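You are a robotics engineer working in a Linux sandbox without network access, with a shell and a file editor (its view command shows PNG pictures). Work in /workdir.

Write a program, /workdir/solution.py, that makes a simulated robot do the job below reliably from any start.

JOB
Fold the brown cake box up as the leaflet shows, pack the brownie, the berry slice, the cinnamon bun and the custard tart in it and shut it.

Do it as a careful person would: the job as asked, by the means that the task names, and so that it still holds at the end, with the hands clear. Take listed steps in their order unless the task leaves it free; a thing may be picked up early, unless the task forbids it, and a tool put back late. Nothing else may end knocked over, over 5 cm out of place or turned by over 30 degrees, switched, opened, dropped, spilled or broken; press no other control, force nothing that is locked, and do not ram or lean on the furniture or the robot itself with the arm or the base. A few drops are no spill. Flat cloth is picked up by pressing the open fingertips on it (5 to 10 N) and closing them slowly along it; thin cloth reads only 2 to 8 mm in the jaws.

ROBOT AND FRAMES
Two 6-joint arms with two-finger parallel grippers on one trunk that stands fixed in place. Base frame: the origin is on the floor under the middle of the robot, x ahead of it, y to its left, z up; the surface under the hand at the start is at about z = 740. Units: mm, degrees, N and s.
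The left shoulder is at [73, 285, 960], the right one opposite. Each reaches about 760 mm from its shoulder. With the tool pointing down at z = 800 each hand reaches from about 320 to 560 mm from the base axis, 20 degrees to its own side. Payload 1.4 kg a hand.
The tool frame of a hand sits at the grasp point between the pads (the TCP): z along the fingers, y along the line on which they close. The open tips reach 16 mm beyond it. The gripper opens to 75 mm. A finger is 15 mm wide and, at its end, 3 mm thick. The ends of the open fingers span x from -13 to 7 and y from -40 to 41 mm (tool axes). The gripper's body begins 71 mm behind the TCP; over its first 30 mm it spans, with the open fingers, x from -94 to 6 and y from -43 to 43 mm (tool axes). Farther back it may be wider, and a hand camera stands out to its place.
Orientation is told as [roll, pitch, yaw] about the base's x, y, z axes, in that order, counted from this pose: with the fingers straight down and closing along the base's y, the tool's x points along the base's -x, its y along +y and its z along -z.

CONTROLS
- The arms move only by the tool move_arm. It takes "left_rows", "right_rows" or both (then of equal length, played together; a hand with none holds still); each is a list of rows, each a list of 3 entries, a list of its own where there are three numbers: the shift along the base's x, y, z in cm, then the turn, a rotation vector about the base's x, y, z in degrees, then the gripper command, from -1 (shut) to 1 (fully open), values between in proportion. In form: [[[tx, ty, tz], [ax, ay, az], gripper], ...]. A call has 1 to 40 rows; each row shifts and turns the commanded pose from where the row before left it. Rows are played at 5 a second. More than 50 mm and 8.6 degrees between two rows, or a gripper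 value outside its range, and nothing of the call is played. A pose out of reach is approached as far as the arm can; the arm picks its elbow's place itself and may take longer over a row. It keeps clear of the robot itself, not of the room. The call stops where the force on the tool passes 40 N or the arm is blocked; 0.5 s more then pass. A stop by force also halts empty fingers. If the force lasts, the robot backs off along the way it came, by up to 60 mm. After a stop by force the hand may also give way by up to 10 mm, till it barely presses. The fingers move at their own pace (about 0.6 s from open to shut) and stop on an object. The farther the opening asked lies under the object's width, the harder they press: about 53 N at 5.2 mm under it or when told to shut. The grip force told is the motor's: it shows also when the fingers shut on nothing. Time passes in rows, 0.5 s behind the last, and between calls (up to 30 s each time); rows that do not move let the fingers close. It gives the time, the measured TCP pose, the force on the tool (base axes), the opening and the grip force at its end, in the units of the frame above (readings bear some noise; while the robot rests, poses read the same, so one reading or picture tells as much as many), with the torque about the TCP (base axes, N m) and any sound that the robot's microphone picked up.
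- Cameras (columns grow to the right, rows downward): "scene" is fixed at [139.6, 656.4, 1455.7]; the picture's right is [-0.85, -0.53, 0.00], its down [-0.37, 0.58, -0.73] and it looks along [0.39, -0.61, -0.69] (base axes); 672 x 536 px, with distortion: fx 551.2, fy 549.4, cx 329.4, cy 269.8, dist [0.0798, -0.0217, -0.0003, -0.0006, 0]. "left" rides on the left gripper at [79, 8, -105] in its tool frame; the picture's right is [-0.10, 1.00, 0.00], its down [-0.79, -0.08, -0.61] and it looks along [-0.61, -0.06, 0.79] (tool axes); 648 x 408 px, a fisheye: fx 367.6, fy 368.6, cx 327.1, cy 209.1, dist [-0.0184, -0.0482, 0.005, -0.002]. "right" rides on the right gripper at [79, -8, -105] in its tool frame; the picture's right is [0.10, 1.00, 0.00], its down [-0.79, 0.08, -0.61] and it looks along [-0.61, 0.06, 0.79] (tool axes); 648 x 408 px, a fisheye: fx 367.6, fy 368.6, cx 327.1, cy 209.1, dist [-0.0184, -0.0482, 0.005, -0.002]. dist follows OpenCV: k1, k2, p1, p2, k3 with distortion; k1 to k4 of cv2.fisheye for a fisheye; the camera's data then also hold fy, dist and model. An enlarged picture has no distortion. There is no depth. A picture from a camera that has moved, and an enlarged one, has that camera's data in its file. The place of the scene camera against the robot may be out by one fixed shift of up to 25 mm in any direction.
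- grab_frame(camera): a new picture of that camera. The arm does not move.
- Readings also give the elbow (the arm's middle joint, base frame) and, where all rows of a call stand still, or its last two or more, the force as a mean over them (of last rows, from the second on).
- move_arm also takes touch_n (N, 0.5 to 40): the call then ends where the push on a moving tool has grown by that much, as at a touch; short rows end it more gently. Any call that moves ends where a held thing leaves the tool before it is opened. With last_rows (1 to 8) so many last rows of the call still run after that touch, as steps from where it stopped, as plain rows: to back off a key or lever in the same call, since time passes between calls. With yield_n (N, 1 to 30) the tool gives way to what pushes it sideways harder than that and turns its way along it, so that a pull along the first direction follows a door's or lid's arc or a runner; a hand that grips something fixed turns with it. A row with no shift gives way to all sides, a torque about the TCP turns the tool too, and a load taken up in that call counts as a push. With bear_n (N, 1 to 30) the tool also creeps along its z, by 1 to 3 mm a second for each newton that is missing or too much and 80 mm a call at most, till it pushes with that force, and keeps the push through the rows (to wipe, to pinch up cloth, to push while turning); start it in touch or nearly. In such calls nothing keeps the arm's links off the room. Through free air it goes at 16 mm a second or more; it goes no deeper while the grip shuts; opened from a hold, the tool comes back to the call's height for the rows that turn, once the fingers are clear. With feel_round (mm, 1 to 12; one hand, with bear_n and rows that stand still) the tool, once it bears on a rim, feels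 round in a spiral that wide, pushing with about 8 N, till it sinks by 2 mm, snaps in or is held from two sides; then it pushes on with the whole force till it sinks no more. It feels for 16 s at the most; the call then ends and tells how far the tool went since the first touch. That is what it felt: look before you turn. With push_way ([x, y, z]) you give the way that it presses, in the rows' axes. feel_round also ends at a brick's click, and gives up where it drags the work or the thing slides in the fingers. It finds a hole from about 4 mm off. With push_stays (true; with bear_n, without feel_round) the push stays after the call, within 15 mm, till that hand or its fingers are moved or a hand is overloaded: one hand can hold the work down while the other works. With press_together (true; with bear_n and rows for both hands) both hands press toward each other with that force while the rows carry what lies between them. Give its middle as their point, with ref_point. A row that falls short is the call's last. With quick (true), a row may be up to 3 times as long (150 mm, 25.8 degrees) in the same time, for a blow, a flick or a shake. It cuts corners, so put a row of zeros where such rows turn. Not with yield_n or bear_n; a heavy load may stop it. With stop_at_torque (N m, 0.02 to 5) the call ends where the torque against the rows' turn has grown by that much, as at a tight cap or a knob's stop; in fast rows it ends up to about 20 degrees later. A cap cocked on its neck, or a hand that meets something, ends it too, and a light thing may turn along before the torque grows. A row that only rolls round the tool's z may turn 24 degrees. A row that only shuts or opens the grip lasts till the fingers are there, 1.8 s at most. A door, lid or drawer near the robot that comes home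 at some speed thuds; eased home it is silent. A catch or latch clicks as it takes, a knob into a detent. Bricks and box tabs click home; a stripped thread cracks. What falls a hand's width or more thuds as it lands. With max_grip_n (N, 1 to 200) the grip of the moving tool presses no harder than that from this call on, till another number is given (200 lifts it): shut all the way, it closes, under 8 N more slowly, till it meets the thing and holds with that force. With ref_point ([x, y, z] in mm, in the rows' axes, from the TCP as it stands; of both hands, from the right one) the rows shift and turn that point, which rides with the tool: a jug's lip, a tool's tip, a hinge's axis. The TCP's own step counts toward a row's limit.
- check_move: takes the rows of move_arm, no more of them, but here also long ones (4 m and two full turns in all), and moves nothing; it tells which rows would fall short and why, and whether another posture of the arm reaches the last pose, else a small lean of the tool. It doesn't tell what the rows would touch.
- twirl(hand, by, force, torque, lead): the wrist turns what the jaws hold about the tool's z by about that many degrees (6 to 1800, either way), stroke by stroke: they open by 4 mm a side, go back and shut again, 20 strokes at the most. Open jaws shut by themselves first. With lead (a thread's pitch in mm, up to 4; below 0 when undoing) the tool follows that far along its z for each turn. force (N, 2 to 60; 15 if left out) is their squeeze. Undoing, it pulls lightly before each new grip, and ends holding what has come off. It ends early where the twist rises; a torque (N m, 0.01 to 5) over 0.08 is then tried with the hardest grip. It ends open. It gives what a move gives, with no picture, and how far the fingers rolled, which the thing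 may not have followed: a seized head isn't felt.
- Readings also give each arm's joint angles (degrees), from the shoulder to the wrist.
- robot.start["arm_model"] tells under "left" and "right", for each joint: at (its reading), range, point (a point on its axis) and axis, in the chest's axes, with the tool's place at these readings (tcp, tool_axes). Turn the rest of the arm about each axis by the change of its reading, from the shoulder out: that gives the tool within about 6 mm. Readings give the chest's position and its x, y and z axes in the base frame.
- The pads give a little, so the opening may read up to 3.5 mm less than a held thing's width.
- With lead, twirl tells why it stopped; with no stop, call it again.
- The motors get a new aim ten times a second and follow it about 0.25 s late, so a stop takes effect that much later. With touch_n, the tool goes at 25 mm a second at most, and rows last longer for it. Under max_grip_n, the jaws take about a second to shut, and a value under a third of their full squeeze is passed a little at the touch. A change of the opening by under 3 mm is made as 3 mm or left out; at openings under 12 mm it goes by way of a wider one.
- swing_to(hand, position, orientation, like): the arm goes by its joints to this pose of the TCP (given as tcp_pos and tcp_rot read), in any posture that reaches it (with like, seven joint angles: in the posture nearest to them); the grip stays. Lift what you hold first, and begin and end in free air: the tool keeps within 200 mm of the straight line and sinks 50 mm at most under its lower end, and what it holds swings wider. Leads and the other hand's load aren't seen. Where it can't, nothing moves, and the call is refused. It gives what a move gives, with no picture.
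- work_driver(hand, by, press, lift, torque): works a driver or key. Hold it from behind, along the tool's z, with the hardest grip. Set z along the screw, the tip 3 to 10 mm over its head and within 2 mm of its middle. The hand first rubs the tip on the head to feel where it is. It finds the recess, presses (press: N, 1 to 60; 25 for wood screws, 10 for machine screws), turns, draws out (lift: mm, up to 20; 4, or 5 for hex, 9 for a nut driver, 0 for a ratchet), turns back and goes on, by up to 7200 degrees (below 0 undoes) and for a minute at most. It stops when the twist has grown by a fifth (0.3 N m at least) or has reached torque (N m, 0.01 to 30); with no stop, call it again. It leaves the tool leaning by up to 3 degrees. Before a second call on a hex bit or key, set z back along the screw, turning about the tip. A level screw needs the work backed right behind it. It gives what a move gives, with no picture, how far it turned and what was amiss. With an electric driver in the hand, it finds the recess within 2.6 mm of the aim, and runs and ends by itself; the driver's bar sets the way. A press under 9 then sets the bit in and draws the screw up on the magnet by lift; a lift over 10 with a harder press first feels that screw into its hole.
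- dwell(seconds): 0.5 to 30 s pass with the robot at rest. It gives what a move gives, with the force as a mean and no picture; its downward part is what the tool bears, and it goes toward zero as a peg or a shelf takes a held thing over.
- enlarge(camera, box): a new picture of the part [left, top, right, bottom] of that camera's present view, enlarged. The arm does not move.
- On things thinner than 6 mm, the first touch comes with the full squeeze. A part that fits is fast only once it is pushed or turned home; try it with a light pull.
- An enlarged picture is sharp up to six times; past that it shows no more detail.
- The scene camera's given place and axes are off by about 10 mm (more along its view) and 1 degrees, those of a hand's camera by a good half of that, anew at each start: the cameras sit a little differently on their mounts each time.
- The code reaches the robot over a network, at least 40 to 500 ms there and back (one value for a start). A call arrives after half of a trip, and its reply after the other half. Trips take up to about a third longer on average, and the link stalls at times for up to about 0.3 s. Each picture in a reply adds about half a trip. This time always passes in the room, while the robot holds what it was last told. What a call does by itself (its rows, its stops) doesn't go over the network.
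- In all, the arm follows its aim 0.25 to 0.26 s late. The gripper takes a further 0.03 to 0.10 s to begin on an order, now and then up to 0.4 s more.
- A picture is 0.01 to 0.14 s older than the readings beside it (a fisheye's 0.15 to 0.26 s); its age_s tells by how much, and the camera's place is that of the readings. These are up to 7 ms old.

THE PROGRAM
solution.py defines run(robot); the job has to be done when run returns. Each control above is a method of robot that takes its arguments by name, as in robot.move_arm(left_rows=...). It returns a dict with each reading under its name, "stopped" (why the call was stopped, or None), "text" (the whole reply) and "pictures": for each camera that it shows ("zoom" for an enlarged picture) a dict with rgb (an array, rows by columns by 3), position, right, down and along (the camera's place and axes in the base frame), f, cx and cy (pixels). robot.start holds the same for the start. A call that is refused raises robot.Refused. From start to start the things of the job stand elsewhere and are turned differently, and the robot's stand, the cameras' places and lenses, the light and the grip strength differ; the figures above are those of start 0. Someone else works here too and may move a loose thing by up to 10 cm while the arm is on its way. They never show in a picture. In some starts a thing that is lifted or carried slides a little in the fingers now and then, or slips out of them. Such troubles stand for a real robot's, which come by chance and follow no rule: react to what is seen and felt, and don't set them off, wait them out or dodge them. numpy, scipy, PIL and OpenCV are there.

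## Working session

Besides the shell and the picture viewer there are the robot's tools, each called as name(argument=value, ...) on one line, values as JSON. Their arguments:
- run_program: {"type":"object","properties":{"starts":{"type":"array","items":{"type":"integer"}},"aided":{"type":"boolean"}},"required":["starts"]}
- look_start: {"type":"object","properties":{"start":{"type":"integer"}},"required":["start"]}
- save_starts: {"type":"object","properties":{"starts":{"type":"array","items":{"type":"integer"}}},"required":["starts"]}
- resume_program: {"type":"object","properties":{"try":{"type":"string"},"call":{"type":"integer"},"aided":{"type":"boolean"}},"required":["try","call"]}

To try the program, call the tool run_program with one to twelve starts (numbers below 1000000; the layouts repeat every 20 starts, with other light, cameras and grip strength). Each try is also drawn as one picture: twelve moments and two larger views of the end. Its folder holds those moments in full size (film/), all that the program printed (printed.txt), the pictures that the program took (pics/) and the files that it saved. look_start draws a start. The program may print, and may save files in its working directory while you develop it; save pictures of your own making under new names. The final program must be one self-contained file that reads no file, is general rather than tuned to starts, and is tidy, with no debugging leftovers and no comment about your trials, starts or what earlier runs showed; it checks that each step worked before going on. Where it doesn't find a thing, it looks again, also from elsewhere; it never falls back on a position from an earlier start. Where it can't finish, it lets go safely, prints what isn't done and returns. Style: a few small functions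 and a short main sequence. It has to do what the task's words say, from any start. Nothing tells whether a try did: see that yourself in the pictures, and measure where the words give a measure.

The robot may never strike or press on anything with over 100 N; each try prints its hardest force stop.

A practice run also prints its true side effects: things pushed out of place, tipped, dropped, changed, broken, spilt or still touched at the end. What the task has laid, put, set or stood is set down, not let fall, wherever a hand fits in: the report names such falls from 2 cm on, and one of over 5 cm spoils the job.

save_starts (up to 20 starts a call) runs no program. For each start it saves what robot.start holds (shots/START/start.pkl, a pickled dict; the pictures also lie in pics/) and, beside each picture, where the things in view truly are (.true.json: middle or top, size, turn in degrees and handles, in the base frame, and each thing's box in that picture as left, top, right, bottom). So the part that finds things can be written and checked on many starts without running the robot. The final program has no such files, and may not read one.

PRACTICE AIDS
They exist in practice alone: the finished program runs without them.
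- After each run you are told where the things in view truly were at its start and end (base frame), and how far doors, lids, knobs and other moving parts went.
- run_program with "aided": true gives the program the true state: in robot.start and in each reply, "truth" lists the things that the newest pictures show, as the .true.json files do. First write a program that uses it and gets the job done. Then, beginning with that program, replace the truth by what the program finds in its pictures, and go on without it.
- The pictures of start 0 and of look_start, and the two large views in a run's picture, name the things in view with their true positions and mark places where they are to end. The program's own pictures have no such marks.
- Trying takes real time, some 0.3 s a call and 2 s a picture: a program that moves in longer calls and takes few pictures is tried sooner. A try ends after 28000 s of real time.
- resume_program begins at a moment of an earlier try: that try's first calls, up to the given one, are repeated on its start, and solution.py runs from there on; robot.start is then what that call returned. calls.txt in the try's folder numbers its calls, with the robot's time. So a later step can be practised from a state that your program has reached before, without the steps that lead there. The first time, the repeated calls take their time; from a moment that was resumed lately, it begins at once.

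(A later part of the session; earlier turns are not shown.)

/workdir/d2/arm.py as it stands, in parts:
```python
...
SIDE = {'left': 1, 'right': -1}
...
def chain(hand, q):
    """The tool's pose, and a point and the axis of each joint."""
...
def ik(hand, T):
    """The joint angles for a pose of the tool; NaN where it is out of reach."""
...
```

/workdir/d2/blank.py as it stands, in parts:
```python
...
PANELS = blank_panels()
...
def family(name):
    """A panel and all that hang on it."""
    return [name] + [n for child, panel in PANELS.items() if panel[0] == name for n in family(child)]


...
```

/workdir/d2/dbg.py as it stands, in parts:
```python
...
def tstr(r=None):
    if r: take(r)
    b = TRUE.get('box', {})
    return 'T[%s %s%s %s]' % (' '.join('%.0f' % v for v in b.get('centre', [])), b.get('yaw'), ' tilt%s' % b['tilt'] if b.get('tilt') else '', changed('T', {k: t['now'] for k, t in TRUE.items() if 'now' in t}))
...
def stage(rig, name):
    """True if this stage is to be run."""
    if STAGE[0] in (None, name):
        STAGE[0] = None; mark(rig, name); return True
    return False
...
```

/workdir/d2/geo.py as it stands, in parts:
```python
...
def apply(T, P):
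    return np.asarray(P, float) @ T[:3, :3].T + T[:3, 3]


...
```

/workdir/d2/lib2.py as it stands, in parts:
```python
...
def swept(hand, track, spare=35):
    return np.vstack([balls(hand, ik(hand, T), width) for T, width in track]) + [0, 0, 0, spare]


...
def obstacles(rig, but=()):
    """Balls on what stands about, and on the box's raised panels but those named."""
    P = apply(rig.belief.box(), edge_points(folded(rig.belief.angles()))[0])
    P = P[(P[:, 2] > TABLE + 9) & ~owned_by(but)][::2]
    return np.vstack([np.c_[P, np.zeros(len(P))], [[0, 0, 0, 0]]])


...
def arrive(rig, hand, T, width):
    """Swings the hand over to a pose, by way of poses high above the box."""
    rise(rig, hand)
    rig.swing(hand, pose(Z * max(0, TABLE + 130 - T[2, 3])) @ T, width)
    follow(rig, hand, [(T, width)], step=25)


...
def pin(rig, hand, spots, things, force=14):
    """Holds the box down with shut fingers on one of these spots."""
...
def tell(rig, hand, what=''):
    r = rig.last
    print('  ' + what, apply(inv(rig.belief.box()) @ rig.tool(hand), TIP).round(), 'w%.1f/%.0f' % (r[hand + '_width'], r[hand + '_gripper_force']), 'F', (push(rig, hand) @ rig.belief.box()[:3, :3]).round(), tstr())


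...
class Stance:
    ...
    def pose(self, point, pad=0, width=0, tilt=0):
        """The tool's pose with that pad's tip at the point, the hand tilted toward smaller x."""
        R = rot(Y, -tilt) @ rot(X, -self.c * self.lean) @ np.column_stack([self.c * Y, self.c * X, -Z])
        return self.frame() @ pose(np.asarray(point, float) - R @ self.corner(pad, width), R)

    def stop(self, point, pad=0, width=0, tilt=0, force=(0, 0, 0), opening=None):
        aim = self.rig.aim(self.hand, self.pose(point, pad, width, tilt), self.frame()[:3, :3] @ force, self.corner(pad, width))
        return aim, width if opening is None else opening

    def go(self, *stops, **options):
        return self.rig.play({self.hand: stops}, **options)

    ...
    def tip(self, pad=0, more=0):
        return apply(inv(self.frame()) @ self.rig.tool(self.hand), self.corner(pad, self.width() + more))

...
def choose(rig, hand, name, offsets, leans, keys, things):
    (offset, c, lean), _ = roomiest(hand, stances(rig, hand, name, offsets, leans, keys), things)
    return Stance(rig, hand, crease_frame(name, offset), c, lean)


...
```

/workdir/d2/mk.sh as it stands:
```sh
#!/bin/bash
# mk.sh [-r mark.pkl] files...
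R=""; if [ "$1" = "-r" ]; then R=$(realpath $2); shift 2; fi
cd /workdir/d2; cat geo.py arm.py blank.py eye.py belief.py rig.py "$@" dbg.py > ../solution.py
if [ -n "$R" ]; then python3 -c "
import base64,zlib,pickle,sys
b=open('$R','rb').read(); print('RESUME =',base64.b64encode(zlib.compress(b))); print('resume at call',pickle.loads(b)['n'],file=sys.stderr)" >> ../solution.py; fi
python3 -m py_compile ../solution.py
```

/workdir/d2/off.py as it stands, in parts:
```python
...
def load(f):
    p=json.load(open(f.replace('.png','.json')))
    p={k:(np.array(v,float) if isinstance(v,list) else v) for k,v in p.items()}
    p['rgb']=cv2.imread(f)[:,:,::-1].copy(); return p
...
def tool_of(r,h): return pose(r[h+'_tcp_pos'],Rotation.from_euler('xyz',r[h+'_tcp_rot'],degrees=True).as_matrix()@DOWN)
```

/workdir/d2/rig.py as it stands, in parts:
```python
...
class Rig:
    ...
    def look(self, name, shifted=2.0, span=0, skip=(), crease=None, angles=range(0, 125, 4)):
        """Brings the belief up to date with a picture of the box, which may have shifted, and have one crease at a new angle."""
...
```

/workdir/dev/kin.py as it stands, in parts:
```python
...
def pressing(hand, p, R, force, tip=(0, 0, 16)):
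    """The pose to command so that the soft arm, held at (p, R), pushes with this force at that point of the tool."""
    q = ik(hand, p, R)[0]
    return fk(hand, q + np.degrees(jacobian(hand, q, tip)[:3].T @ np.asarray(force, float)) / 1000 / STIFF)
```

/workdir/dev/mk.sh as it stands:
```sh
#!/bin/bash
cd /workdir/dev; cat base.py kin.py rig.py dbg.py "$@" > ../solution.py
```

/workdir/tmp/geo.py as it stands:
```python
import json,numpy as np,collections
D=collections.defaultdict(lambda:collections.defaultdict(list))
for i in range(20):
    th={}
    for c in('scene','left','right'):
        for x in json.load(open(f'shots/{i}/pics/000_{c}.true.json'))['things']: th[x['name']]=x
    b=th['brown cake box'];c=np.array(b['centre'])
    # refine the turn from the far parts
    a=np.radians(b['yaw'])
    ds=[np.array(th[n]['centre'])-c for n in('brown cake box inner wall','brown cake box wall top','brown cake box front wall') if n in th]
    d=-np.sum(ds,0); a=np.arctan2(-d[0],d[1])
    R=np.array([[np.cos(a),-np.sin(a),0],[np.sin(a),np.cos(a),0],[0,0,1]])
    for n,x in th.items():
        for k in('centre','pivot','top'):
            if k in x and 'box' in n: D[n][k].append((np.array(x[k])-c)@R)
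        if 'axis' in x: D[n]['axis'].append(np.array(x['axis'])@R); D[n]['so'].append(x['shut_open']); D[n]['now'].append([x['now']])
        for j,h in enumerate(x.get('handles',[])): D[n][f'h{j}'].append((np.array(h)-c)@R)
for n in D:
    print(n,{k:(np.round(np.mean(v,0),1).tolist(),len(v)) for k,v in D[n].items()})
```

resume_program(try="runs/030_start30", call=173, aided=true)

```text
start 30: the program ran to its end; ended at 317 s after 39 calls; force stops 0; side effects: none; picture: runs/036_start30/film.png
truly, at the start (base frame, mm): brown cake box middle [368.0, 164.0, 741.0], turned 2.0 degrees; brownie middle [612.0, -214.0, 759.0], turned -116.0 degrees; brown cake box inside top [368.0, 166.0, 743.0], turned 2.0 degrees; berry slice middle [570.0, -293.0, 759.0], turned -122.0 degrees; cinnamon bun middle [529.0, -170.0, 761.0], turned -99.0 degrees; custard tart middle [488.0, -248.0, 759.0], turned -119.0 degrees; brown cake box front wall middle [372.0, 47.0, 741.0], turned to -0.0 degrees (shut 90.0, open 0.0); brown cake box left front ear middle [260.0, 43.0, 741.0], turned to -0.0 degrees (shut 90.0, open 0.0); brown cake box wall top middle [373.0, 18.0, 741.0], turned to -0.0 degrees (shut 90.0, open 0.0); brown cake box left side middle [256.0, 160.0, 741.0], turned to 0.0 degrees (shut 90.0, open 0.0); brown cake box inner wall middle [374.0, -10.0, 741.0], turned to -0.0 degrees (shut 90.0, open 0.0); brown cake box right front ear middle [484.0, 51.0, 741.0], turned to -0.0 degrees (shut 90.0, open 0.0); brown cake box right side middle [480.0, 168.0, 741.0], turned to 0.0 degrees (shut 90.0, open 0.0); brown cake box back wall middle [364.0, 282.0, 741.0], turned to -0.0 degrees (shut 90.0, open 0.0); brown cake box left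 back ear middle [252.0, 277.0, 741.0], turned to 0.0 degrees (shut 90.0, open 0.0); brown cake box right back ear middle [476.0, 285.0, 741.0], turned to 0.0 degrees (shut 90.0, open 0.0)
truly, at the end (base frame, mm): brown cake box middle [312.0, 177.0, 742.0], turned 1.0 degrees; brownie middle [612.0, -214.0, 759.0], turned -116.0 degrees; brown cake box inside top [312.0, 178.0, 743.0], turned 1.0 degrees; berry slice middle [570.0, -293.0, 759.0], turned -122.0 degrees; cinnamon bun middle [529.0, -170.0, 761.0], turned -99.0 degrees; custard tart middle [488.0, -248.0, 759.0], turned -119.0 degrees; brown cake box left side middle [218.0, 176.0, 766.0], turned to 74.3 degrees (shut 90.0, open 0.0); brown cake box left back ear middle [217.0, 292.0, 766.0], turned to -0.1 degrees (shut 90.0, open 0.0); brown cake box back wall middle [310.0, 294.0, 742.0], turned to -0.0 degrees (shut 90.0, open 0.0); brown cake box right side middle [407.0, 178.0, 766.0], turned to 70.3 degrees (shut 90.0, open 0.0); brown cake box left front ear middle [219.0, 58.0, 766.0], turned to -0.2 degrees (shut 90.0, open 0.0); brown cake box front wall middle [313.0, 59.0, 742.0], turned to -0.0 degrees (shut 90.0, open 0.0); brown cake box right back ear middle [406.0, 294.0, 765.0], turned to -0.2 degrees (shut 90.0, open 0.0); brown cake box wall top middle [313.0, 30.0, 741.0], turned to 0.0 degrees (shut 90.0, open 0.0); brown cake box right front ear middle [408.0, 60.0, 766.0], turned to -0.0 degrees (shut 90.0, open 0.0); brown cake box inner wall middle [313.0, 2.0, 742.0], turned to 0.0 degrees (shut 90.0, open 0.0)
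truly, parts that move: brown cake box front wall turns from 90 (shut) to 0 (open) degrees: -0 at the start, -0 to 0.1 on the way, -0 at the end; brown cake box left front ear turns from 90 (shut) to 0 (open) degrees: -0 at the start, -0.2 to -0 on the way, -0.2 at the end; brown cake box wall top turns from 90 (shut) to 0 (open) degrees: -0 at the start, -0 to -0 on the way, 0 at the end; brown cake box left side turns from 90 (shut) to 0 (open) degrees: 0 at the start, 0 to 75 on the way, 74.3 at the end; brown cake box inner wall turns from 90 (shut) to 0 (open) degrees: -0 at the start, -0 to -0 on the way, 0 at the end; brown cake box right front ear turns from 90 (shut) to 0 (open) degrees: -0 at the start, -0 to -0 on the way, -0 at the end; brown cake box right side turns from 90 (shut) to 0 (open) degrees: 0 at the start, 0 to 129.7 on the way, 70.3 at the end; brown cake box back wall turns from 90 (shut) to 0 (open) degrees: -0 at the start, -0 to -0 on the way, -0 at the end
== mark b call 173 268s T[366 176 742 4.0 side-=75 side+=66]
  plan left room 64 (30, 1, 10)
  pinch [95. 23. 39.] w16.1/0 F [1. 0. 0.] T[362 176 742 4.0 ]
  rolled [62. 24. 30.] w2.3/28 F [-0. -0. -5.] T[366 175 741 3.0 side+=130]
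  up [45. 23. 27.] w27.1/0 F [ 0. -0. -0.] T[320 176 742 1.0 side+=74]
  f5 [41. 23. 20.] w27.1/0 F [-0. -0. -1.] T[316 176 742 1.0 ]
  f9 [32. 25.  8.] w27.1/0 F [-1. -0. -2.] T[307 177 742 0.0 ]
  f13 [28. 25.  4.] w27.1/0 F [ -1.   0. -21.] T[305 177 741 0.0 ]
  f18 [27. 25.  2.] w27.1/0 F [  0.  -1. -27.] T[305 177 741 0.0 ]
  f25 [23. 27. -2.] w26.9/0 F [ -1.  -0. -36.] T[305 177 741 0.0 ]
  free [ 92.  23. 102.] w23.9/0 F [ 2. -2.  0.] T[312 177 742 1.0 side+=70]
T[312 177 742 1.0 ]
  plan left room 45 (30, -1, 10)
  pinch [-91.  24.  39.] w16.1/0 F [-1. -0.  0.] T[312 177 742 1.0 ]
  rolled [-51.  22.  21.] w0.5/0 F [ 1. -0. -0.] T[312 177 742 1.0 ]
  up [-47.  22.  26.] w26.9/0 F [-2.  0.  1.] T[312 177 742 1.0 ]
  f10 [-42.  22.  18.] w26.9/0 F [ 1. -0.  0.] T[312 177 742 1.0 ]
  f10 [-38.  21.  10.] w26.9/0 F [ 2.  0. -1.] T[312 177 742 1.0 ]
  free [-88.  23. 100.] w23.9/0 F [-0. -1.  1.] T[312 177 742 1.0 ]
T[312 177 742 1.0 ]
== mark c call 212 316s T[312 177 742 1.0 ]
```

```bash
cd /workdir && cat > d2/e8.py <<'EOF'


def trial(rig):
    global VERBOSE
    VERBOSE = False
    def pt(a, r=40):
        a = np.radians(a)
        return [r * np.cos(a) + 4.5 * np.sin(a), 0, 1.5 + r * np.sin(a) - 1.5 * np.cos(a)]
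    if stage(rig, 'b'):
        plans = {}
        for s in (1, -1):
            keys = [([36, 0, 95], 0, 0, 0), ([36, 0, 38], 0, 0, 0)] + [(pt(a), 0, 0, 0) for a in (80, 100, 120, 135)]
            plans[s] = choose(rig, 'left', ('side', s), (20,), (10, 20), keys, obstacles(rig, PANELS))
        arrive(rig, 'left', plans[1].pose(*keys[0]), 0)
        pin(rig, 'right', [(0, -110), (0, -130)], np.vstack([obstacles(rig)] + [swept('left', [(h.pose(*k), 0) for k in keys]) for h in plans.values()]), 20)
        for s, h in plans.items():
            arrive(rig, 'left', h.pose(*keys[0]), 0)
            rig.look('left', shifted=5, skip=family(('side', s)))
            h.go(*[h.stop(*k) for k in keys[1:]], step=8); tell(rig, 'left', 'swept')
            for f in ((5, 9, 13, 18, 25) if s > 0 else (10, 10)):
                for _ in range(3):
                    z = h.tip()[2]
                    h.go(h.stop([-np.sqrt(max(38**2 - z**2, 0)), 0, z - 0.5], 0, 0, 0, [-0.4 * f, 0, -f]), step=8, turn=5)
                tell(rig, 'left', 'f%d' % f)
            h.go(h.stop([-15, 0, 50]), h.stop([15, 0, 100]), step=20); tell(rig, 'left', 'free')
            rig.look('left', shifted=8, skip=family(('side', s)))
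            print(tstr())
    if stage(rig, 'c'): pass
EOF
d2/mk.sh -r runs/030_start30/mark_b.pkl lib2.py e8.py
```

```text
resume at call 173
```

resume_program(try="runs/030_start30", call=173, aided=true)

```text
start 30: the program ran to its end; ended at 319 s after 40 calls; force stops 0; side effects: cake box front is still touched; picture: runs/037_start30/film.png
truly, at the start (base frame, mm): brown cake box middle [368.0, 164.0, 741.0], turned 2.0 degrees; brownie middle [612.0, -214.0, 759.0], turned -116.0 degrees; brown cake box inside top [368.0, 166.0, 743.0], turned 2.0 degrees; berry slice middle [570.0, -293.0, 759.0], turned -122.0 degrees; cinnamon bun middle [529.0, -170.0, 761.0], turned -99.0 degrees; custard tart middle [488.0, -248.0, 759.0], turned -119.0 degrees; brown cake box front wall middle [372.0, 47.0, 741.0], turned to -0.0 degrees (shut 90.0, open 0.0); brown cake box left front ear middle [260.0, 43.0, 741.0], turned to -0.0 degrees (shut 90.0, open 0.0); brown cake box wall top middle [373.0, 18.0, 741.0], turned to -0.0 degrees (shut 90.0, open 0.0); brown cake box left side middle [256.0, 160.0, 741.0], turned to 0.0 degrees (shut 90.0, open 0.0); brown cake box inner wall middle [374.0, -10.0, 741.0], turned to -0.0 degrees (shut 90.0, open 0.0); brown cake box right front ear middle [484.0, 51.0, 741.0], turned to -0.0 degrees (shut 90.0, open 0.0); brown cake box right side middle [480.0, 168.0, 741.0], turned to 0.0 degrees (shut 90.0, open 0.0); brown cake box back wall middle [364.0, 282.0, 741.0], turned to -0.0 degrees (shut 90.0, open 0.0); brown cake box left back ear middle [252.0, 277.0, 741.0], turned to 0.0 degrees (shut 90.0, open 0.0); brown cake box right back ear middle [476.0, 285.0, 741.0], turned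 to 0.0 degrees (shut 90.0, open 0.0)
truly, at the end (base frame, mm): brown cake box middle [357.0, 191.0, 742.0], turned 8.0 degrees; brownie middle [612.0, -214.0, 759.0], turned -116.0 degrees; brown cake box inside top [356.0, 193.0, 743.0], turned 8.0 degrees; berry slice middle [570.0, -293.0, 759.0], turned -122.0 degrees; cinnamon bun middle [529.0, -170.0, 761.0], turned -99.0 degrees; custard tart middle [488.0, -248.0, 759.0], turned -119.0 degrees; brown cake box wall top middle [376.0, 46.0, 741.0], turned to 0.4 degrees (shut 90.0, open 0.0); brown cake box inner wall middle [380.0, 18.0, 742.0], turned to -0.0 degrees (shut 90.0, open 0.0); brown cake box front wall middle [372.0, 75.0, 741.0], turned to -0.0 degrees (shut 90.0, open 0.0); brown cake box left front ear middle [283.0, 63.0, 767.0], turned to -0.2 degrees (shut 90.0, open 0.0); brown cake box left side middle [267.0, 179.0, 767.0], turned to 81.0 degrees (shut 90.0, open 0.0); brown cake box right front ear middle [463.0, 87.0, 767.0], turned to -7.0 degrees (shut 90.0, open 0.0); brown cake box left back ear middle [251.0, 295.0, 767.0], turned to -0.1 degrees (shut 90.0, open 0.0); brown cake box right side middle [444.0, 203.0, 767.0], turned to 85.5 degrees (shut 90.0, open 0.0); brown cake box back wall middle [341.0, 307.0, 742.0], turned to -0.2 degrees (shut 90.0, open 0.0); brown cake box right back ear middle [432.0, 319.0, 767.0], turned to -7.2 degrees (shut 90.0, open 0.0)
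truly, parts that move: brown cake box front wall turns from 90 (shut) to 0 (open) degrees: -0 at the start, -0 to 0.1 on the way, -0 at the end; brown cake box left front ear turns from 90 (shut) to 0 (open) degrees: -0 at the start, -9.7 to -0 on the way, -0.2 at the end; brown cake box wall top turns from 90 (shut) to 0 (open) degrees: -0 at the start, -0 to 0.4 on the way, 0.4 at the end; brown cake box left side turns from 90 (shut) to 0 (open) degrees: 0 at the start, 0 to 141.3 on the way, 81 at the end; brown cake box inner wall turns from 90 (shut) to 0 (open) degrees: -0 at the start, -0 to -0 on the way, -0 at the end; brown cake box right front ear turns from 90 (shut) to 0 (open) degrees: -0 at the start, -21.9 to -0 on the way, -7 at the end; brown cake box right side turns from 90 (shut) to 0 (open) degrees: 0 at the start, 0 to 146.5 on the way, 85.5 at the end; brown cake box back wall turns from 90 (shut) to 0 (open) degrees: -0 at the start, -0.2 to -0 on the way, -0.2 at the end
== mark b call 173 268s T[366 176 742 4.0 side-=75 side+=66]
  plan left room 85 (20, 1, 10)
  plan left room 43 (20, -1, 10)
  plan right room 37 (30, (0, -130), 35, -90)
  pin [  -2.5 -120.2    6.2] [  0.7   8.6 -20.7]
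  swept [77. 11. 33.] w0.0/39 F [-5. -0. -1.] T[365 186 741 5.0 side+=106]
  f5 [69. 12. 25.] w0.0/39 F [-4. -1. -2.] T[362 187 742 6.0 side+=119]
  f9 [63. 12. 18.] w0.0/38 F [-6.  0. -9.] T[362 188 741 6.0 side+=136 ear+-=-2 ear++=-2]
  f13 [60. 13. 14.] w0.0/38 F [ -5.  -1. -15.] T[362 188 741 6.0 side+=139 ear+-=-6 ear++=-7]
  f18 [58. 14. 12.] w0.0/39 F [ -5.   1. -22.] T[362 188 741 6.0 side+=143 ear+-=-14 ear++=-14]
  f25 [55. 14.  6.] w0.0/38 F [ -8.  -1. -31.] T[362 188 741 6.0 side+=146 ear+-=-22 ear++=-22]
  free [103.  14. 100.] w0.0/39 F [ 4. -1.  0.] T[355 190 742 8.0 side+=86 ear+-=-7 ear++=-7]
T[355 190 742 8.0 ]
  swept [-71.  16.  31.] w0.0/39 F [ 3. -1. -3.] T[355 190 741 8.0 side-=121]
  f10 [-63.  16.  25.] w0.0/39 F [ 5. -0. -8.] T[355 190 741 8.0 side-=137 ear--=-2]
  f10 [-61.  16.  23.] w0.0/39 F [  4.   0. -13.] T[356 190 741 8.0 side-=141 ear--=-10 ear-+=-10]
  free [-100.   13.   99.] w0.0/39 F [-0. -0.  2.] T[357 191 742 8.0 side-=81 ear--=-0 ear-+=-0]
T[357 191 742 8.0 ]
== mark c call 213 318s T[357 191 742 8.0 ]
```

```bash
cd /workdir
cat > tmp/l3.py <<'EOF'
import os; os.environ['MODS']='geo arm'
exec(open('d2/off.py').read())
import glob
np.set_printoptions(precision=2)
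for runs in (['030_start30','032_start30','033_start30'],['021_start21','022_start21','026_start21']):
  for hand in SIDE:
    D=[];M=[];G=[]
    for run in runs:
        L=[l for l in pickle.load(open(f'runs/{run}/log.pkl','rb')) if 'cmd' in l]
        prev=None; sgn=np.zeros(6)
        for l in L:
            r=l['r']; qc=ik(hand,l['cmd'][hand]); q=ik(hand,tool_of(r,hand))
            if np.isnan(qc[0]) or np.isnan(q[0]): prev=None; continue
            if prev is not None:
                d=q-prev
                if np.abs(d).max()>2 and r[hand+'_tcp_pos'][2]>815 and not r['stopped'] and np.abs(qc-q).max()<4:
                    T,pts,ax=chain(hand,q)
                    D.append(qc-q); M.append(d); G.append(np.cross(ax,apply(T,[-30,0,-100])-pts)@Z/100)
            prev=q
    D,M,G=map(np.array,(D,M,G))
    if len(D)<8: continue
    print(runs[0],hand,len(D))
    for j in range(6):
        k=np.abs(M[:,j])>1.5
        if k.sum()<4: continue
        A=np.c_[np.sign(M[k,j]),np.ones(k.sum())]; x=np.linalg.lstsq(A,D[k,j],rcond=None)[0]
        A2=np.c_[A,G[k,j]]; x2=np.linalg.lstsq(A2,D[k,j],rcond=None)[0]
        print('  j%d n%d'%(j+1,k.sum()),x,'res %.2f'%np.std(D[k,j]-A@x),x2,'res %.2f'%np.std(D[k,j]-A2@x2))
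EOF
python3 tmp/l3.py
```

```text
030_start30 left 53
  j1 n22 [-0.06 -0.28] res 0.42 [-0.06 -0.28  0.  ] res 0.42
  j2 n37 [ 0.2  -0.17] res 1.23 [ 0.2  -2.35 -0.64] res 1.12
  j3 n50 [ 0.12 -0.09] res 0.94 [0.03 5.53 2.33] res 0.87
  j4 n53 [-0.07 -0.3 ] res 0.84 [-0.07 -0.19  1.62] res 0.82
  j5 n31 [ 0.1  -0.35] res 0.83 [ 0.06 -0.33  2.16] res 0.82
  j6 n19 [-0.62 -0.7 ] res 1.57 [-0.48 -0.81 19.49] res 1.54
```

```bash
cd /workdir; ls d2; wc -l d2/*.py; cat d2/mk.sh
```

```text
arm.py
belief.py
blank.py
dbg.py
e1.py
e2.py
e3.py
e4.py
e5.py
e6.py
e7.py
e8.py
eye.py
geo.py
lib.py
lib2.py
lib_old.py
mk.sh
off.py
rig.py
   87 d2/arm.py
  105 d2/belief.py
  104 d2/blank.py
   73 d2/dbg.py
   47 d2/e1.py
   52 d2/e2.py
   14 d2/e3.py
   29 d2/e4.py
   13 d2/e5.py
   37 d2/e6.py
   14 d2/e7.py
   28 d2/e8.py
   88 d2/eye.py
   98 d2/geo.py
  222 d2/lib.py
  303 d2/lib2.py
  121 d2/lib_old.py
   25 d2/off.py
  135 d2/rig.py
 1595 total
#!/bin/bash
# mk.sh [-r mark.pkl] files...
R=""; if [ "$1" = "-r" ]; then R=$(realpath $2); shift 2; fi
cd /workdir/d2; cat geo.py arm.py blank.py eye.py belief.py rig.py "$@" dbg.py > ../solution.py
if [ -n "$R" ]; then python3 -c "
import base64,zlib,pickle,sys
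b=open('$R','rb').read(); print('RESUME =',base64.b64encode(zlib.compress(b))); print('resume at call',pickle.loads(b)['n'],file=sys.stderr)" >> ../solution.py; fi
python3 -m py_compile ../solution.py
```

```bash
cd /workdir/d2; cat geo.py arm.py blank.py
```

```text
import re

import cv2
import numpy as np
from scipy.spatial.transform import Rotation

X, Y, Z = np.eye(3)
DOWN = np.diag([-1.0, 1.0, -1.0])
inv = np.linalg.inv


def unit(v):
    return np.asarray(v, float) / (np.linalg.norm(v, axis=-1, keepdims=True) + 1e-12)


def pose(p=(0, 0, 0), R=np.eye(3)):
    T = np.eye(4)
    T[:3, :3], T[:3, 3] = R, p
    return T


def rot(axis, deg):
    return cv2.Rodrigues(unit(axis) * np.radians(deg))[0]


def hinge(at, axis, deg):
    """The motion that turns things about a line."""
    R = rot(axis, deg)
    return pose(np.asarray(at, float) - R @ at, R)


def twist(x):
    """The small motion given by a shift (mm) and a rotation vector (degrees)."""
    return pose(x[:3], cv2.Rodrigues(np.radians(x[3:6]))[0])


def untwist(T):
    return np.r_[T[:3, 3], Rotation.from_matrix(T[:3, :3]).as_rotvec(degrees=True)]


def apply(T, P):
    return np.asarray(P, float) @ T[:3, :3].T + T[:3, 3]


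def camera_pose(pic):
    return pose(pic['position'], np.column_stack([pic['right'], pic['down'], pic['along']]))


def project(pic, P):
    """Pixels of points given in the camera's axes."""
    k, r = pic['dist'], np.hypot(P[..., 0], P[..., 1]) + 1e-9
    if pic['model'] == 'fisheye':
        t = np.minimum(np.arctan2(r, P[..., 2]), 1.3)
        d = t * (1 + k[0] * t**2 + k[1] * t**4 + k[2] * t**6 + k[3] * t**8)
    else:
        t = r / np.maximum(P[..., 2], r / 1.3)
        d = t * (1 + k[0] * t**2 + k[1] * t**4 + k[4] * t**6)
    return P[..., :2] * (d / r)[..., None] * [pic['f'], pic['fy']] + [pic['cx'], pic['cy']]


def rays(pic, uv):
    """Unit rays, in the camera's axes, through these pixels."""
    t = np.linspace(0, 1.28 if pic['model'] == 'fisheye' else 0.9, 300)
    reach = (project(pic, np.c_[np.sin(t), 0 * t, np.cos(t)])[:, 0] - pic['cx']) / pic['f']
    xy = (np.asarray(uv, float) - [pic['cx'], pic['cy']]) / [pic['f'], pic['fy']]
    r = np.linalg.norm(xy, axis=-1, keepdims=True) + 1e-9
    a = np.interp(r, np.maximum.accumulate(reach), t)
    return np.concatenate([xy / r * np.sin(a), np.cos(a)], -1)


def sample(img, uv):
    uv = np.asarray(uv, np.float32)
    flat = uv.reshape(len(uv), -1, 2)
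    out = cv2.remap(img, flat[..., 0], flat[..., 1], cv2.INTER_LINEAR, borderMode=cv2.BORDER_REPLICATE)
    return out.reshape(uv.shape[:-1] + img.shape[2:])


def along(line, step):
    """Evenly spaced points on a polyline, and its direction at each."""
    pts, ways = [], []
    for a, b in zip(line[:-1], line[1:]):
        n = max(1, round(np.linalg.norm(b - a) / step))
        pts += [a + (b - a) * (i + 0.5) / n for i in range(n)]
        ways += [unit(b - a)] * n
    return np.array(pts), np.array(ways)


def image_normals(pic, P, ways):
    uv = project(pic, P)
    t = project(pic, P + 0.1 * ways) - uv
    return uv, t[:, ::-1] * [1, -1] / (np.linalg.norm(t, axis=1, keepdims=True) + 1e-12)


def best_step(response, s):
    """Place and height of the peak in each row, where nearer peaks count for more."""
    i = np.argmax((response * (1 - 0.4 * np.abs(s) / s[-1]))[:, 1:-1], axis=1) + 1
    a, b, c = (response[np.arange(len(i)), i + k] for k in (-1, 0, 1))
    return s[i] + np.clip((a - c) / np.minimum(2 * (a - 2 * b + c), -1e-6), -1, 1), b


# ---------------------------------------------------------------- the arms

SIDE = {'left': 1, 'right': -1}
OTHER = {'left': 'right', 'right': 'left'}
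LOW, HIGH = np.array([-148, -88, 2, -88, 2, -118.0]), np.array([173, 118, 175, 88, 178, 118.0])
STIFFNESS = np.array([4000, 6000, 6000, 350, 330, 200.0])  # N mm a degree
UPPER, FORE, CRANK, WRIST = 264.0, 245.0, 60.0, 74.0
TCP = np.array([44.0, 0, 166.3])


def chain(hand, q):
    """The tool's pose, and a point and the axis of each joint."""
    s, q = SIDE[hand], np.radians(q)
    e = np.array([np.cos(q[0]), -s * np.sin(q[0]), 0])
    n, foot = np.array([-e[1], e[0], 0]), np.array([60.0, 300.0 * s, 960.0])
    upper, fore, crank, d, up = (np.sin(a) * e + np.cos(a) * Z for a in (q[1], q[1] + q[2], q[1] + q[2] - np.pi / 2, q[1:4].sum(), q[1:4].sum() - np.pi / 2))
    shoulder = foot + 20 * e
    elbow = shoulder + UPPER * upper
    wrist = elbow + FORE * fore + CRANK * crank
    centre, b = wrist + WRIST * d, s * (q[4] - np.pi / 2)
    z = np.cos(b) * d + np.sin(b) * n
    y0 = np.cos(b) * n - np.sin(b) * d
    y, x = np.cos(q[5]) * y0 - s * np.sin(q[5]) * up, -np.cos(q[5]) * up - s * np.sin(q[5]) * y0
    R = np.column_stack([x, y, z])
    return pose(centre + R @ TCP, R), np.array([foot, shoulder, elbow, wrist, centre, centre]), np.array([-s * Z, n, n, n, s * up, -s * z])


def fk(hand, q):
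    return chain(hand, q)[0]


def ik(hand, T):
    """The joint angles for a pose of the tool; NaN where it is out of reach."""
    s, R = SIDE[hand], T[:3, :3]
    w = T[:3, 3] - R @ TCP - [60, 300 * s, 960]
    turn = np.arctan2(w[1], w[0])
    e, n = np.array([np.cos(turn), np.sin(turn), 0]), np.array([-np.sin(turn), np.cos(turn), 0])
    pitch, b = np.arctan2(-R[2, 2], R[:, 2] @ e), np.arcsin(np.clip(R[:, 2] @ n, -1, 1))
    pitch += 2 * np.pi * (pitch < -2)
    d, up = np.cos(pitch) * e - np.sin(pitch) * Z, np.sin(pitch) * e + np.cos(pitch) * Z
    r, h = (w - WRIST * d) @ e - 20, w[2] - WRIST * d[2]
    far, fore = np.hypot(r, h), np.hypot(FORE, CRANK)
    if not 30 < far < UPPER + fore - 1:
        return np.full(6, np.nan)
    a1 = np.arctan2(h, r) + np.arccos((UPPER**2 + far**2 - fore**2) / (2 * UPPER * far))
    a2 = np.arctan2(h - UPPER * np.sin(a1), r - UPPER * np.cos(a1)) - np.arctan2(CRANK, FORE)
    roll = np.arctan2(R[:, 1] @ up, R[:, 1] @ (np.cos(b) * n - np.sin(b) * d))
    return np.degrees([-s * turn, np.pi / 2 - a1, a1 - a2, pitch + a2, np.pi / 2 + s * b, -s * roll])


def torques(hand, q, force, at):
    """Joint torques (N mm) for a force at a point of the tool."""
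    T, points, axes = chain(hand, q)
    return np.cross(axes, apply(T, at) - points) @ force


def hand_balls(hand, width):
    """Balls (x, y, z, radius) that cover the gripper, in the tool's frame."""
    finger = np.array([[0, 1.5, 12, 5], [-6, 2.5, 0, 9], [-8, 4, -18, 12], [-6, 9, -40, 14], [-30, 7, -38, 13], [-8, 11, -60, 16], [-38, 10, -60, 15], [-70, 8, -64, 14]])
    half = np.vstack([finger + [0, width / 2, 0, 0], [[x, 28, -88, 24] for x in (-12, -45, -78)]])
    middle = [[-44, 0, z, 33] for z in (-115, -145, -170)] + [[-88, 0, -115, 22], [79, 8 * SIDE[hand], -108, 22], [45, 0, -125, 12], [12, 0, -135, 12]]
    return np.vstack([half, half * [1, -1, 1, 1], middle])


def balls(hand, q, width):
    """Balls that cover the gripper and the arm, in the base frame."""
    T, (_, shoulder, elbow, wrist, centre, _), axes = chain(hand, q)
    b, up = hand_balls(hand, width), SIDE[hand] * axes[4]
    b[:, :3] = apply(T, b[:, :3])
    links = [centre + 45 * up, (centre + wrist) / 2 + 25 * up, *np.linspace(wrist, elbow, 6), *np.linspace(elbow, shoulder, 5)[1:4]]
    return np.vstack([b, np.c_[links, [36, 34, 40] + [42] * 8]])


def gap(a, b):
    return (np.linalg.norm(a[:, None, :3] - b[None, :, :3], axis=2) - a[:, None, 3] - b[None, :, 3]).min()


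def chest_gap(b):
    beyond = np.maximum(0, np.maximum([-100, -440, 780] - b[:-3, :3], b[:-3, :3] - [160, 440, 838]))
    return (np.linalg.norm(beyond, axis=1) - b[:-3, 3]).min()


def margin(q):
    """Degrees to the nearest end of a joint's range."""
    return np.nan_to_num(np.minimum(q - LOW, HIGH - q).min(), nan=-99)


# ---------------------------------------------------------------- the box
# The box's frame lies on the table under the middle of its floor: x toward the right side, y toward the lid.

CARD = 3.0


def blank_panels():
    """name: (parent, a point of the crease, the crease's axis, outline) on the flat blank."""
    def both(*half):
        return list(half) + [(-u, v) for u, v in half[::-1]]

    panels = {'floor': (None, None, None, both((86.5, -91.5), (86.5, 91.5))),
              'front': ('floor', (0, -91.5), -X, both((87.9, -142.5), (87.9, -91.5))),
              'rim': ('front', (0, -142.5), -X, both((83.7, -149.5), (83.7, -142.5))),
              'inner': ('rim', (0, -149.5), -X, both((80.9, -197.1), (83.5, -149.5))),
              'back': ('floor', (0, 91.5), X, both((86.6, 91.5), (86.6, 142.8))),
              'lid': ('back', (0, 142.8), X, both((82.8, 142.8), (82.8, 315.8))),
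              'tuck': ('lid', (0, 315.8), X, both((77.3, 315.8), (65.9, 358.5)))}
    ear = [(90, 88.3), (135.8, 88.3), (135.8, 127.3), (125.4, 147), (90, 147)]
    wing = [(82.3, 148.9), (91.7, 151), (100.7, 156.6), (108.6, 166.7), (125.5, 196.6), (125.5, 292.4), (82.3, 309.1)]
    for s in (-1, 1):
        def mirror(outline, t=1):
            return [(s * u, t * v) for u, v in outline][::s * t]

        side = mirror([(86.5, -88.3), (137.7, -88.3), (137.7, 88.3), (86.5, 88.3)])
        panels['side', s] = ('floor', (s * 86.5, 0), -s * Y, side)
        panels['ear', s, -1] = (('side', s), (0, -88.3), -X, mirror(ear, -1))
        panels['ear', s, 1] = (('side', s), (0, 88.3), X, mirror(ear))
        panels['wing', s] = ('lid', (s * 82.3, 0), -s * Y, mirror(wing))
        panels['tab', s] = ('inner', (0, -197.1), -X, mirror([(32.1, -199.9), (63.3, -199.9), (64.8, -197.1), (30.2, -197.1)]))
    return panels


PANELS = blank_panels()


def folded(angles):
    """For each panel the motion that takes it from the flat blank to its place at these crease angles."""
    places = {}
    for name, (parent, at, axis, _) in PANELS.items():
        places[name] = places[parent] @ hinge([*at, CARD / 2], axis, angles.get(name, 0)) if parent else np.eye(4)
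    return places


def panel_shape(outline):
    """A panel's bounding planes, and points and directions along its edges."""
    o = np.array(outline + outline[:1], float)
    out = np.array([unit([b[1] - a[1], a[0] - b[0], 0]) for a, b in zip(o, o[1:])])
    planes = np.vstack([np.c_[out, -(out[:, :2] * o[:-1]).sum(1)], [[0, 0, 1, -CARD]], [[0, 0, -1, 0]] * (9 - len(o))])
    edges = [along(np.c_[o, np.full(len(o), z)], 7) for z in (0, CARD)]
    return planes, np.vstack([e[0] for e in edges]), np.vstack([e[1] for e in edges])


SHAPES = {name: panel_shape(panel[3]) for name, panel in PANELS.items()}
EDGE_OWNER = np.concatenate([[i] * len(shape[1]) for i, shape in enumerate(SHAPES.values())])
EDGE_POINTS, EDGE_WAYS = (np.vstack([shape[k] for shape in SHAPES.values()]) for k in (1, 2))


def cast(places, directions):
    """Distance to the first card that each ray from the origin meets, and that card's normal."""
    planes = np.array([SHAPES[name][0] @ inv(T) for name, T in places.items()], np.float32)
    slope = np.einsum('nk,pfk->npf', directions.astype(np.float32), planes[..., :3])
    t = -planes[..., 3] / np.where(np.abs(slope) < 1e-9, 1e-9, slope)
    entries = np.where(slope < 0, t, -np.inf)
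    near = entries.max(2)
    near[(near > np.where(slope < 0, np.inf, t).min(2)) | (near < 0)] = np.inf
    n, first = np.arange(len(near)), near.argmin(1)
    return near[n, first], planes[first, entries[n, first].argmax(1), :3]


def edge_points(places, which=slice(None)):
    T = np.array(list(places.values()))[EDGE_OWNER[which]]
    return np.einsum('nij,nj->ni', T[:, :3, :3], EDGE_POINTS[which]) + T[:, :3, 3], np.einsum('nij,nj->ni', T[:, :3, :3], EDGE_WAYS[which])


def family(name):
    """A panel and all that hang on it."""
    return [name] + [n for child, panel in PANELS.items() if panel[0] == name for n in family(child)]


def owned_by(names):
    return np.isin(EDGE_OWNER, [list(PANELS).index(name) for name in names])


def visible_edges(pic, places):
    """The edge points that show in a picture: index, pixel, normal, and whether they lie on the box's outline."""
    P, ways = edge_points(places)
    uv, n = image_normals(pic, P, ways)
    rows, cols = pic['rgb'].shape[:2]
    i = np.flatnonzero((uv > 3).all(1) & (uv < [cols - 4, rows - 4]).all(1) & (P[:, 2] > 0.35 * np.linalg.norm(P, axis=1)))
    i = i[pic['clear'][uv[i, 1].astype(int), uv[i, 0].astype(int)]]
    far = np.linalg.norm(P[i], axis=1)
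    i = i[cast(places, P[i] / far[:, None])[0] > far - 0.7]
    if not len(i):
        return i, uv[i], n[i], i > 0
    (da, na), (db, nb) = (cast(places, rays(pic, uv[i] + s * n[i])) for s in (0.7, -0.7))
    wide = [np.isinf(cast(places, rays(pic, uv[i] + s * n[i]))[0]) for s in (4, -4)]
    outline = (np.isinf(da) & wide[0] & np.isfinite(db)) | (np.isinf(db) & wide[1] & np.isfinite(da))
    n[i[np.isinf(db)]] *= -1
    inside = np.isfinite(da + db) & ~wide[0] & ~wide[1] & (np.abs(np.minimum(da, 1e6) - np.minimum(db, 1e6)) > 8)
    keep = outline | inside
    return i[keep], uv[i[keep]], n[i[keep]], outline[keep]
```

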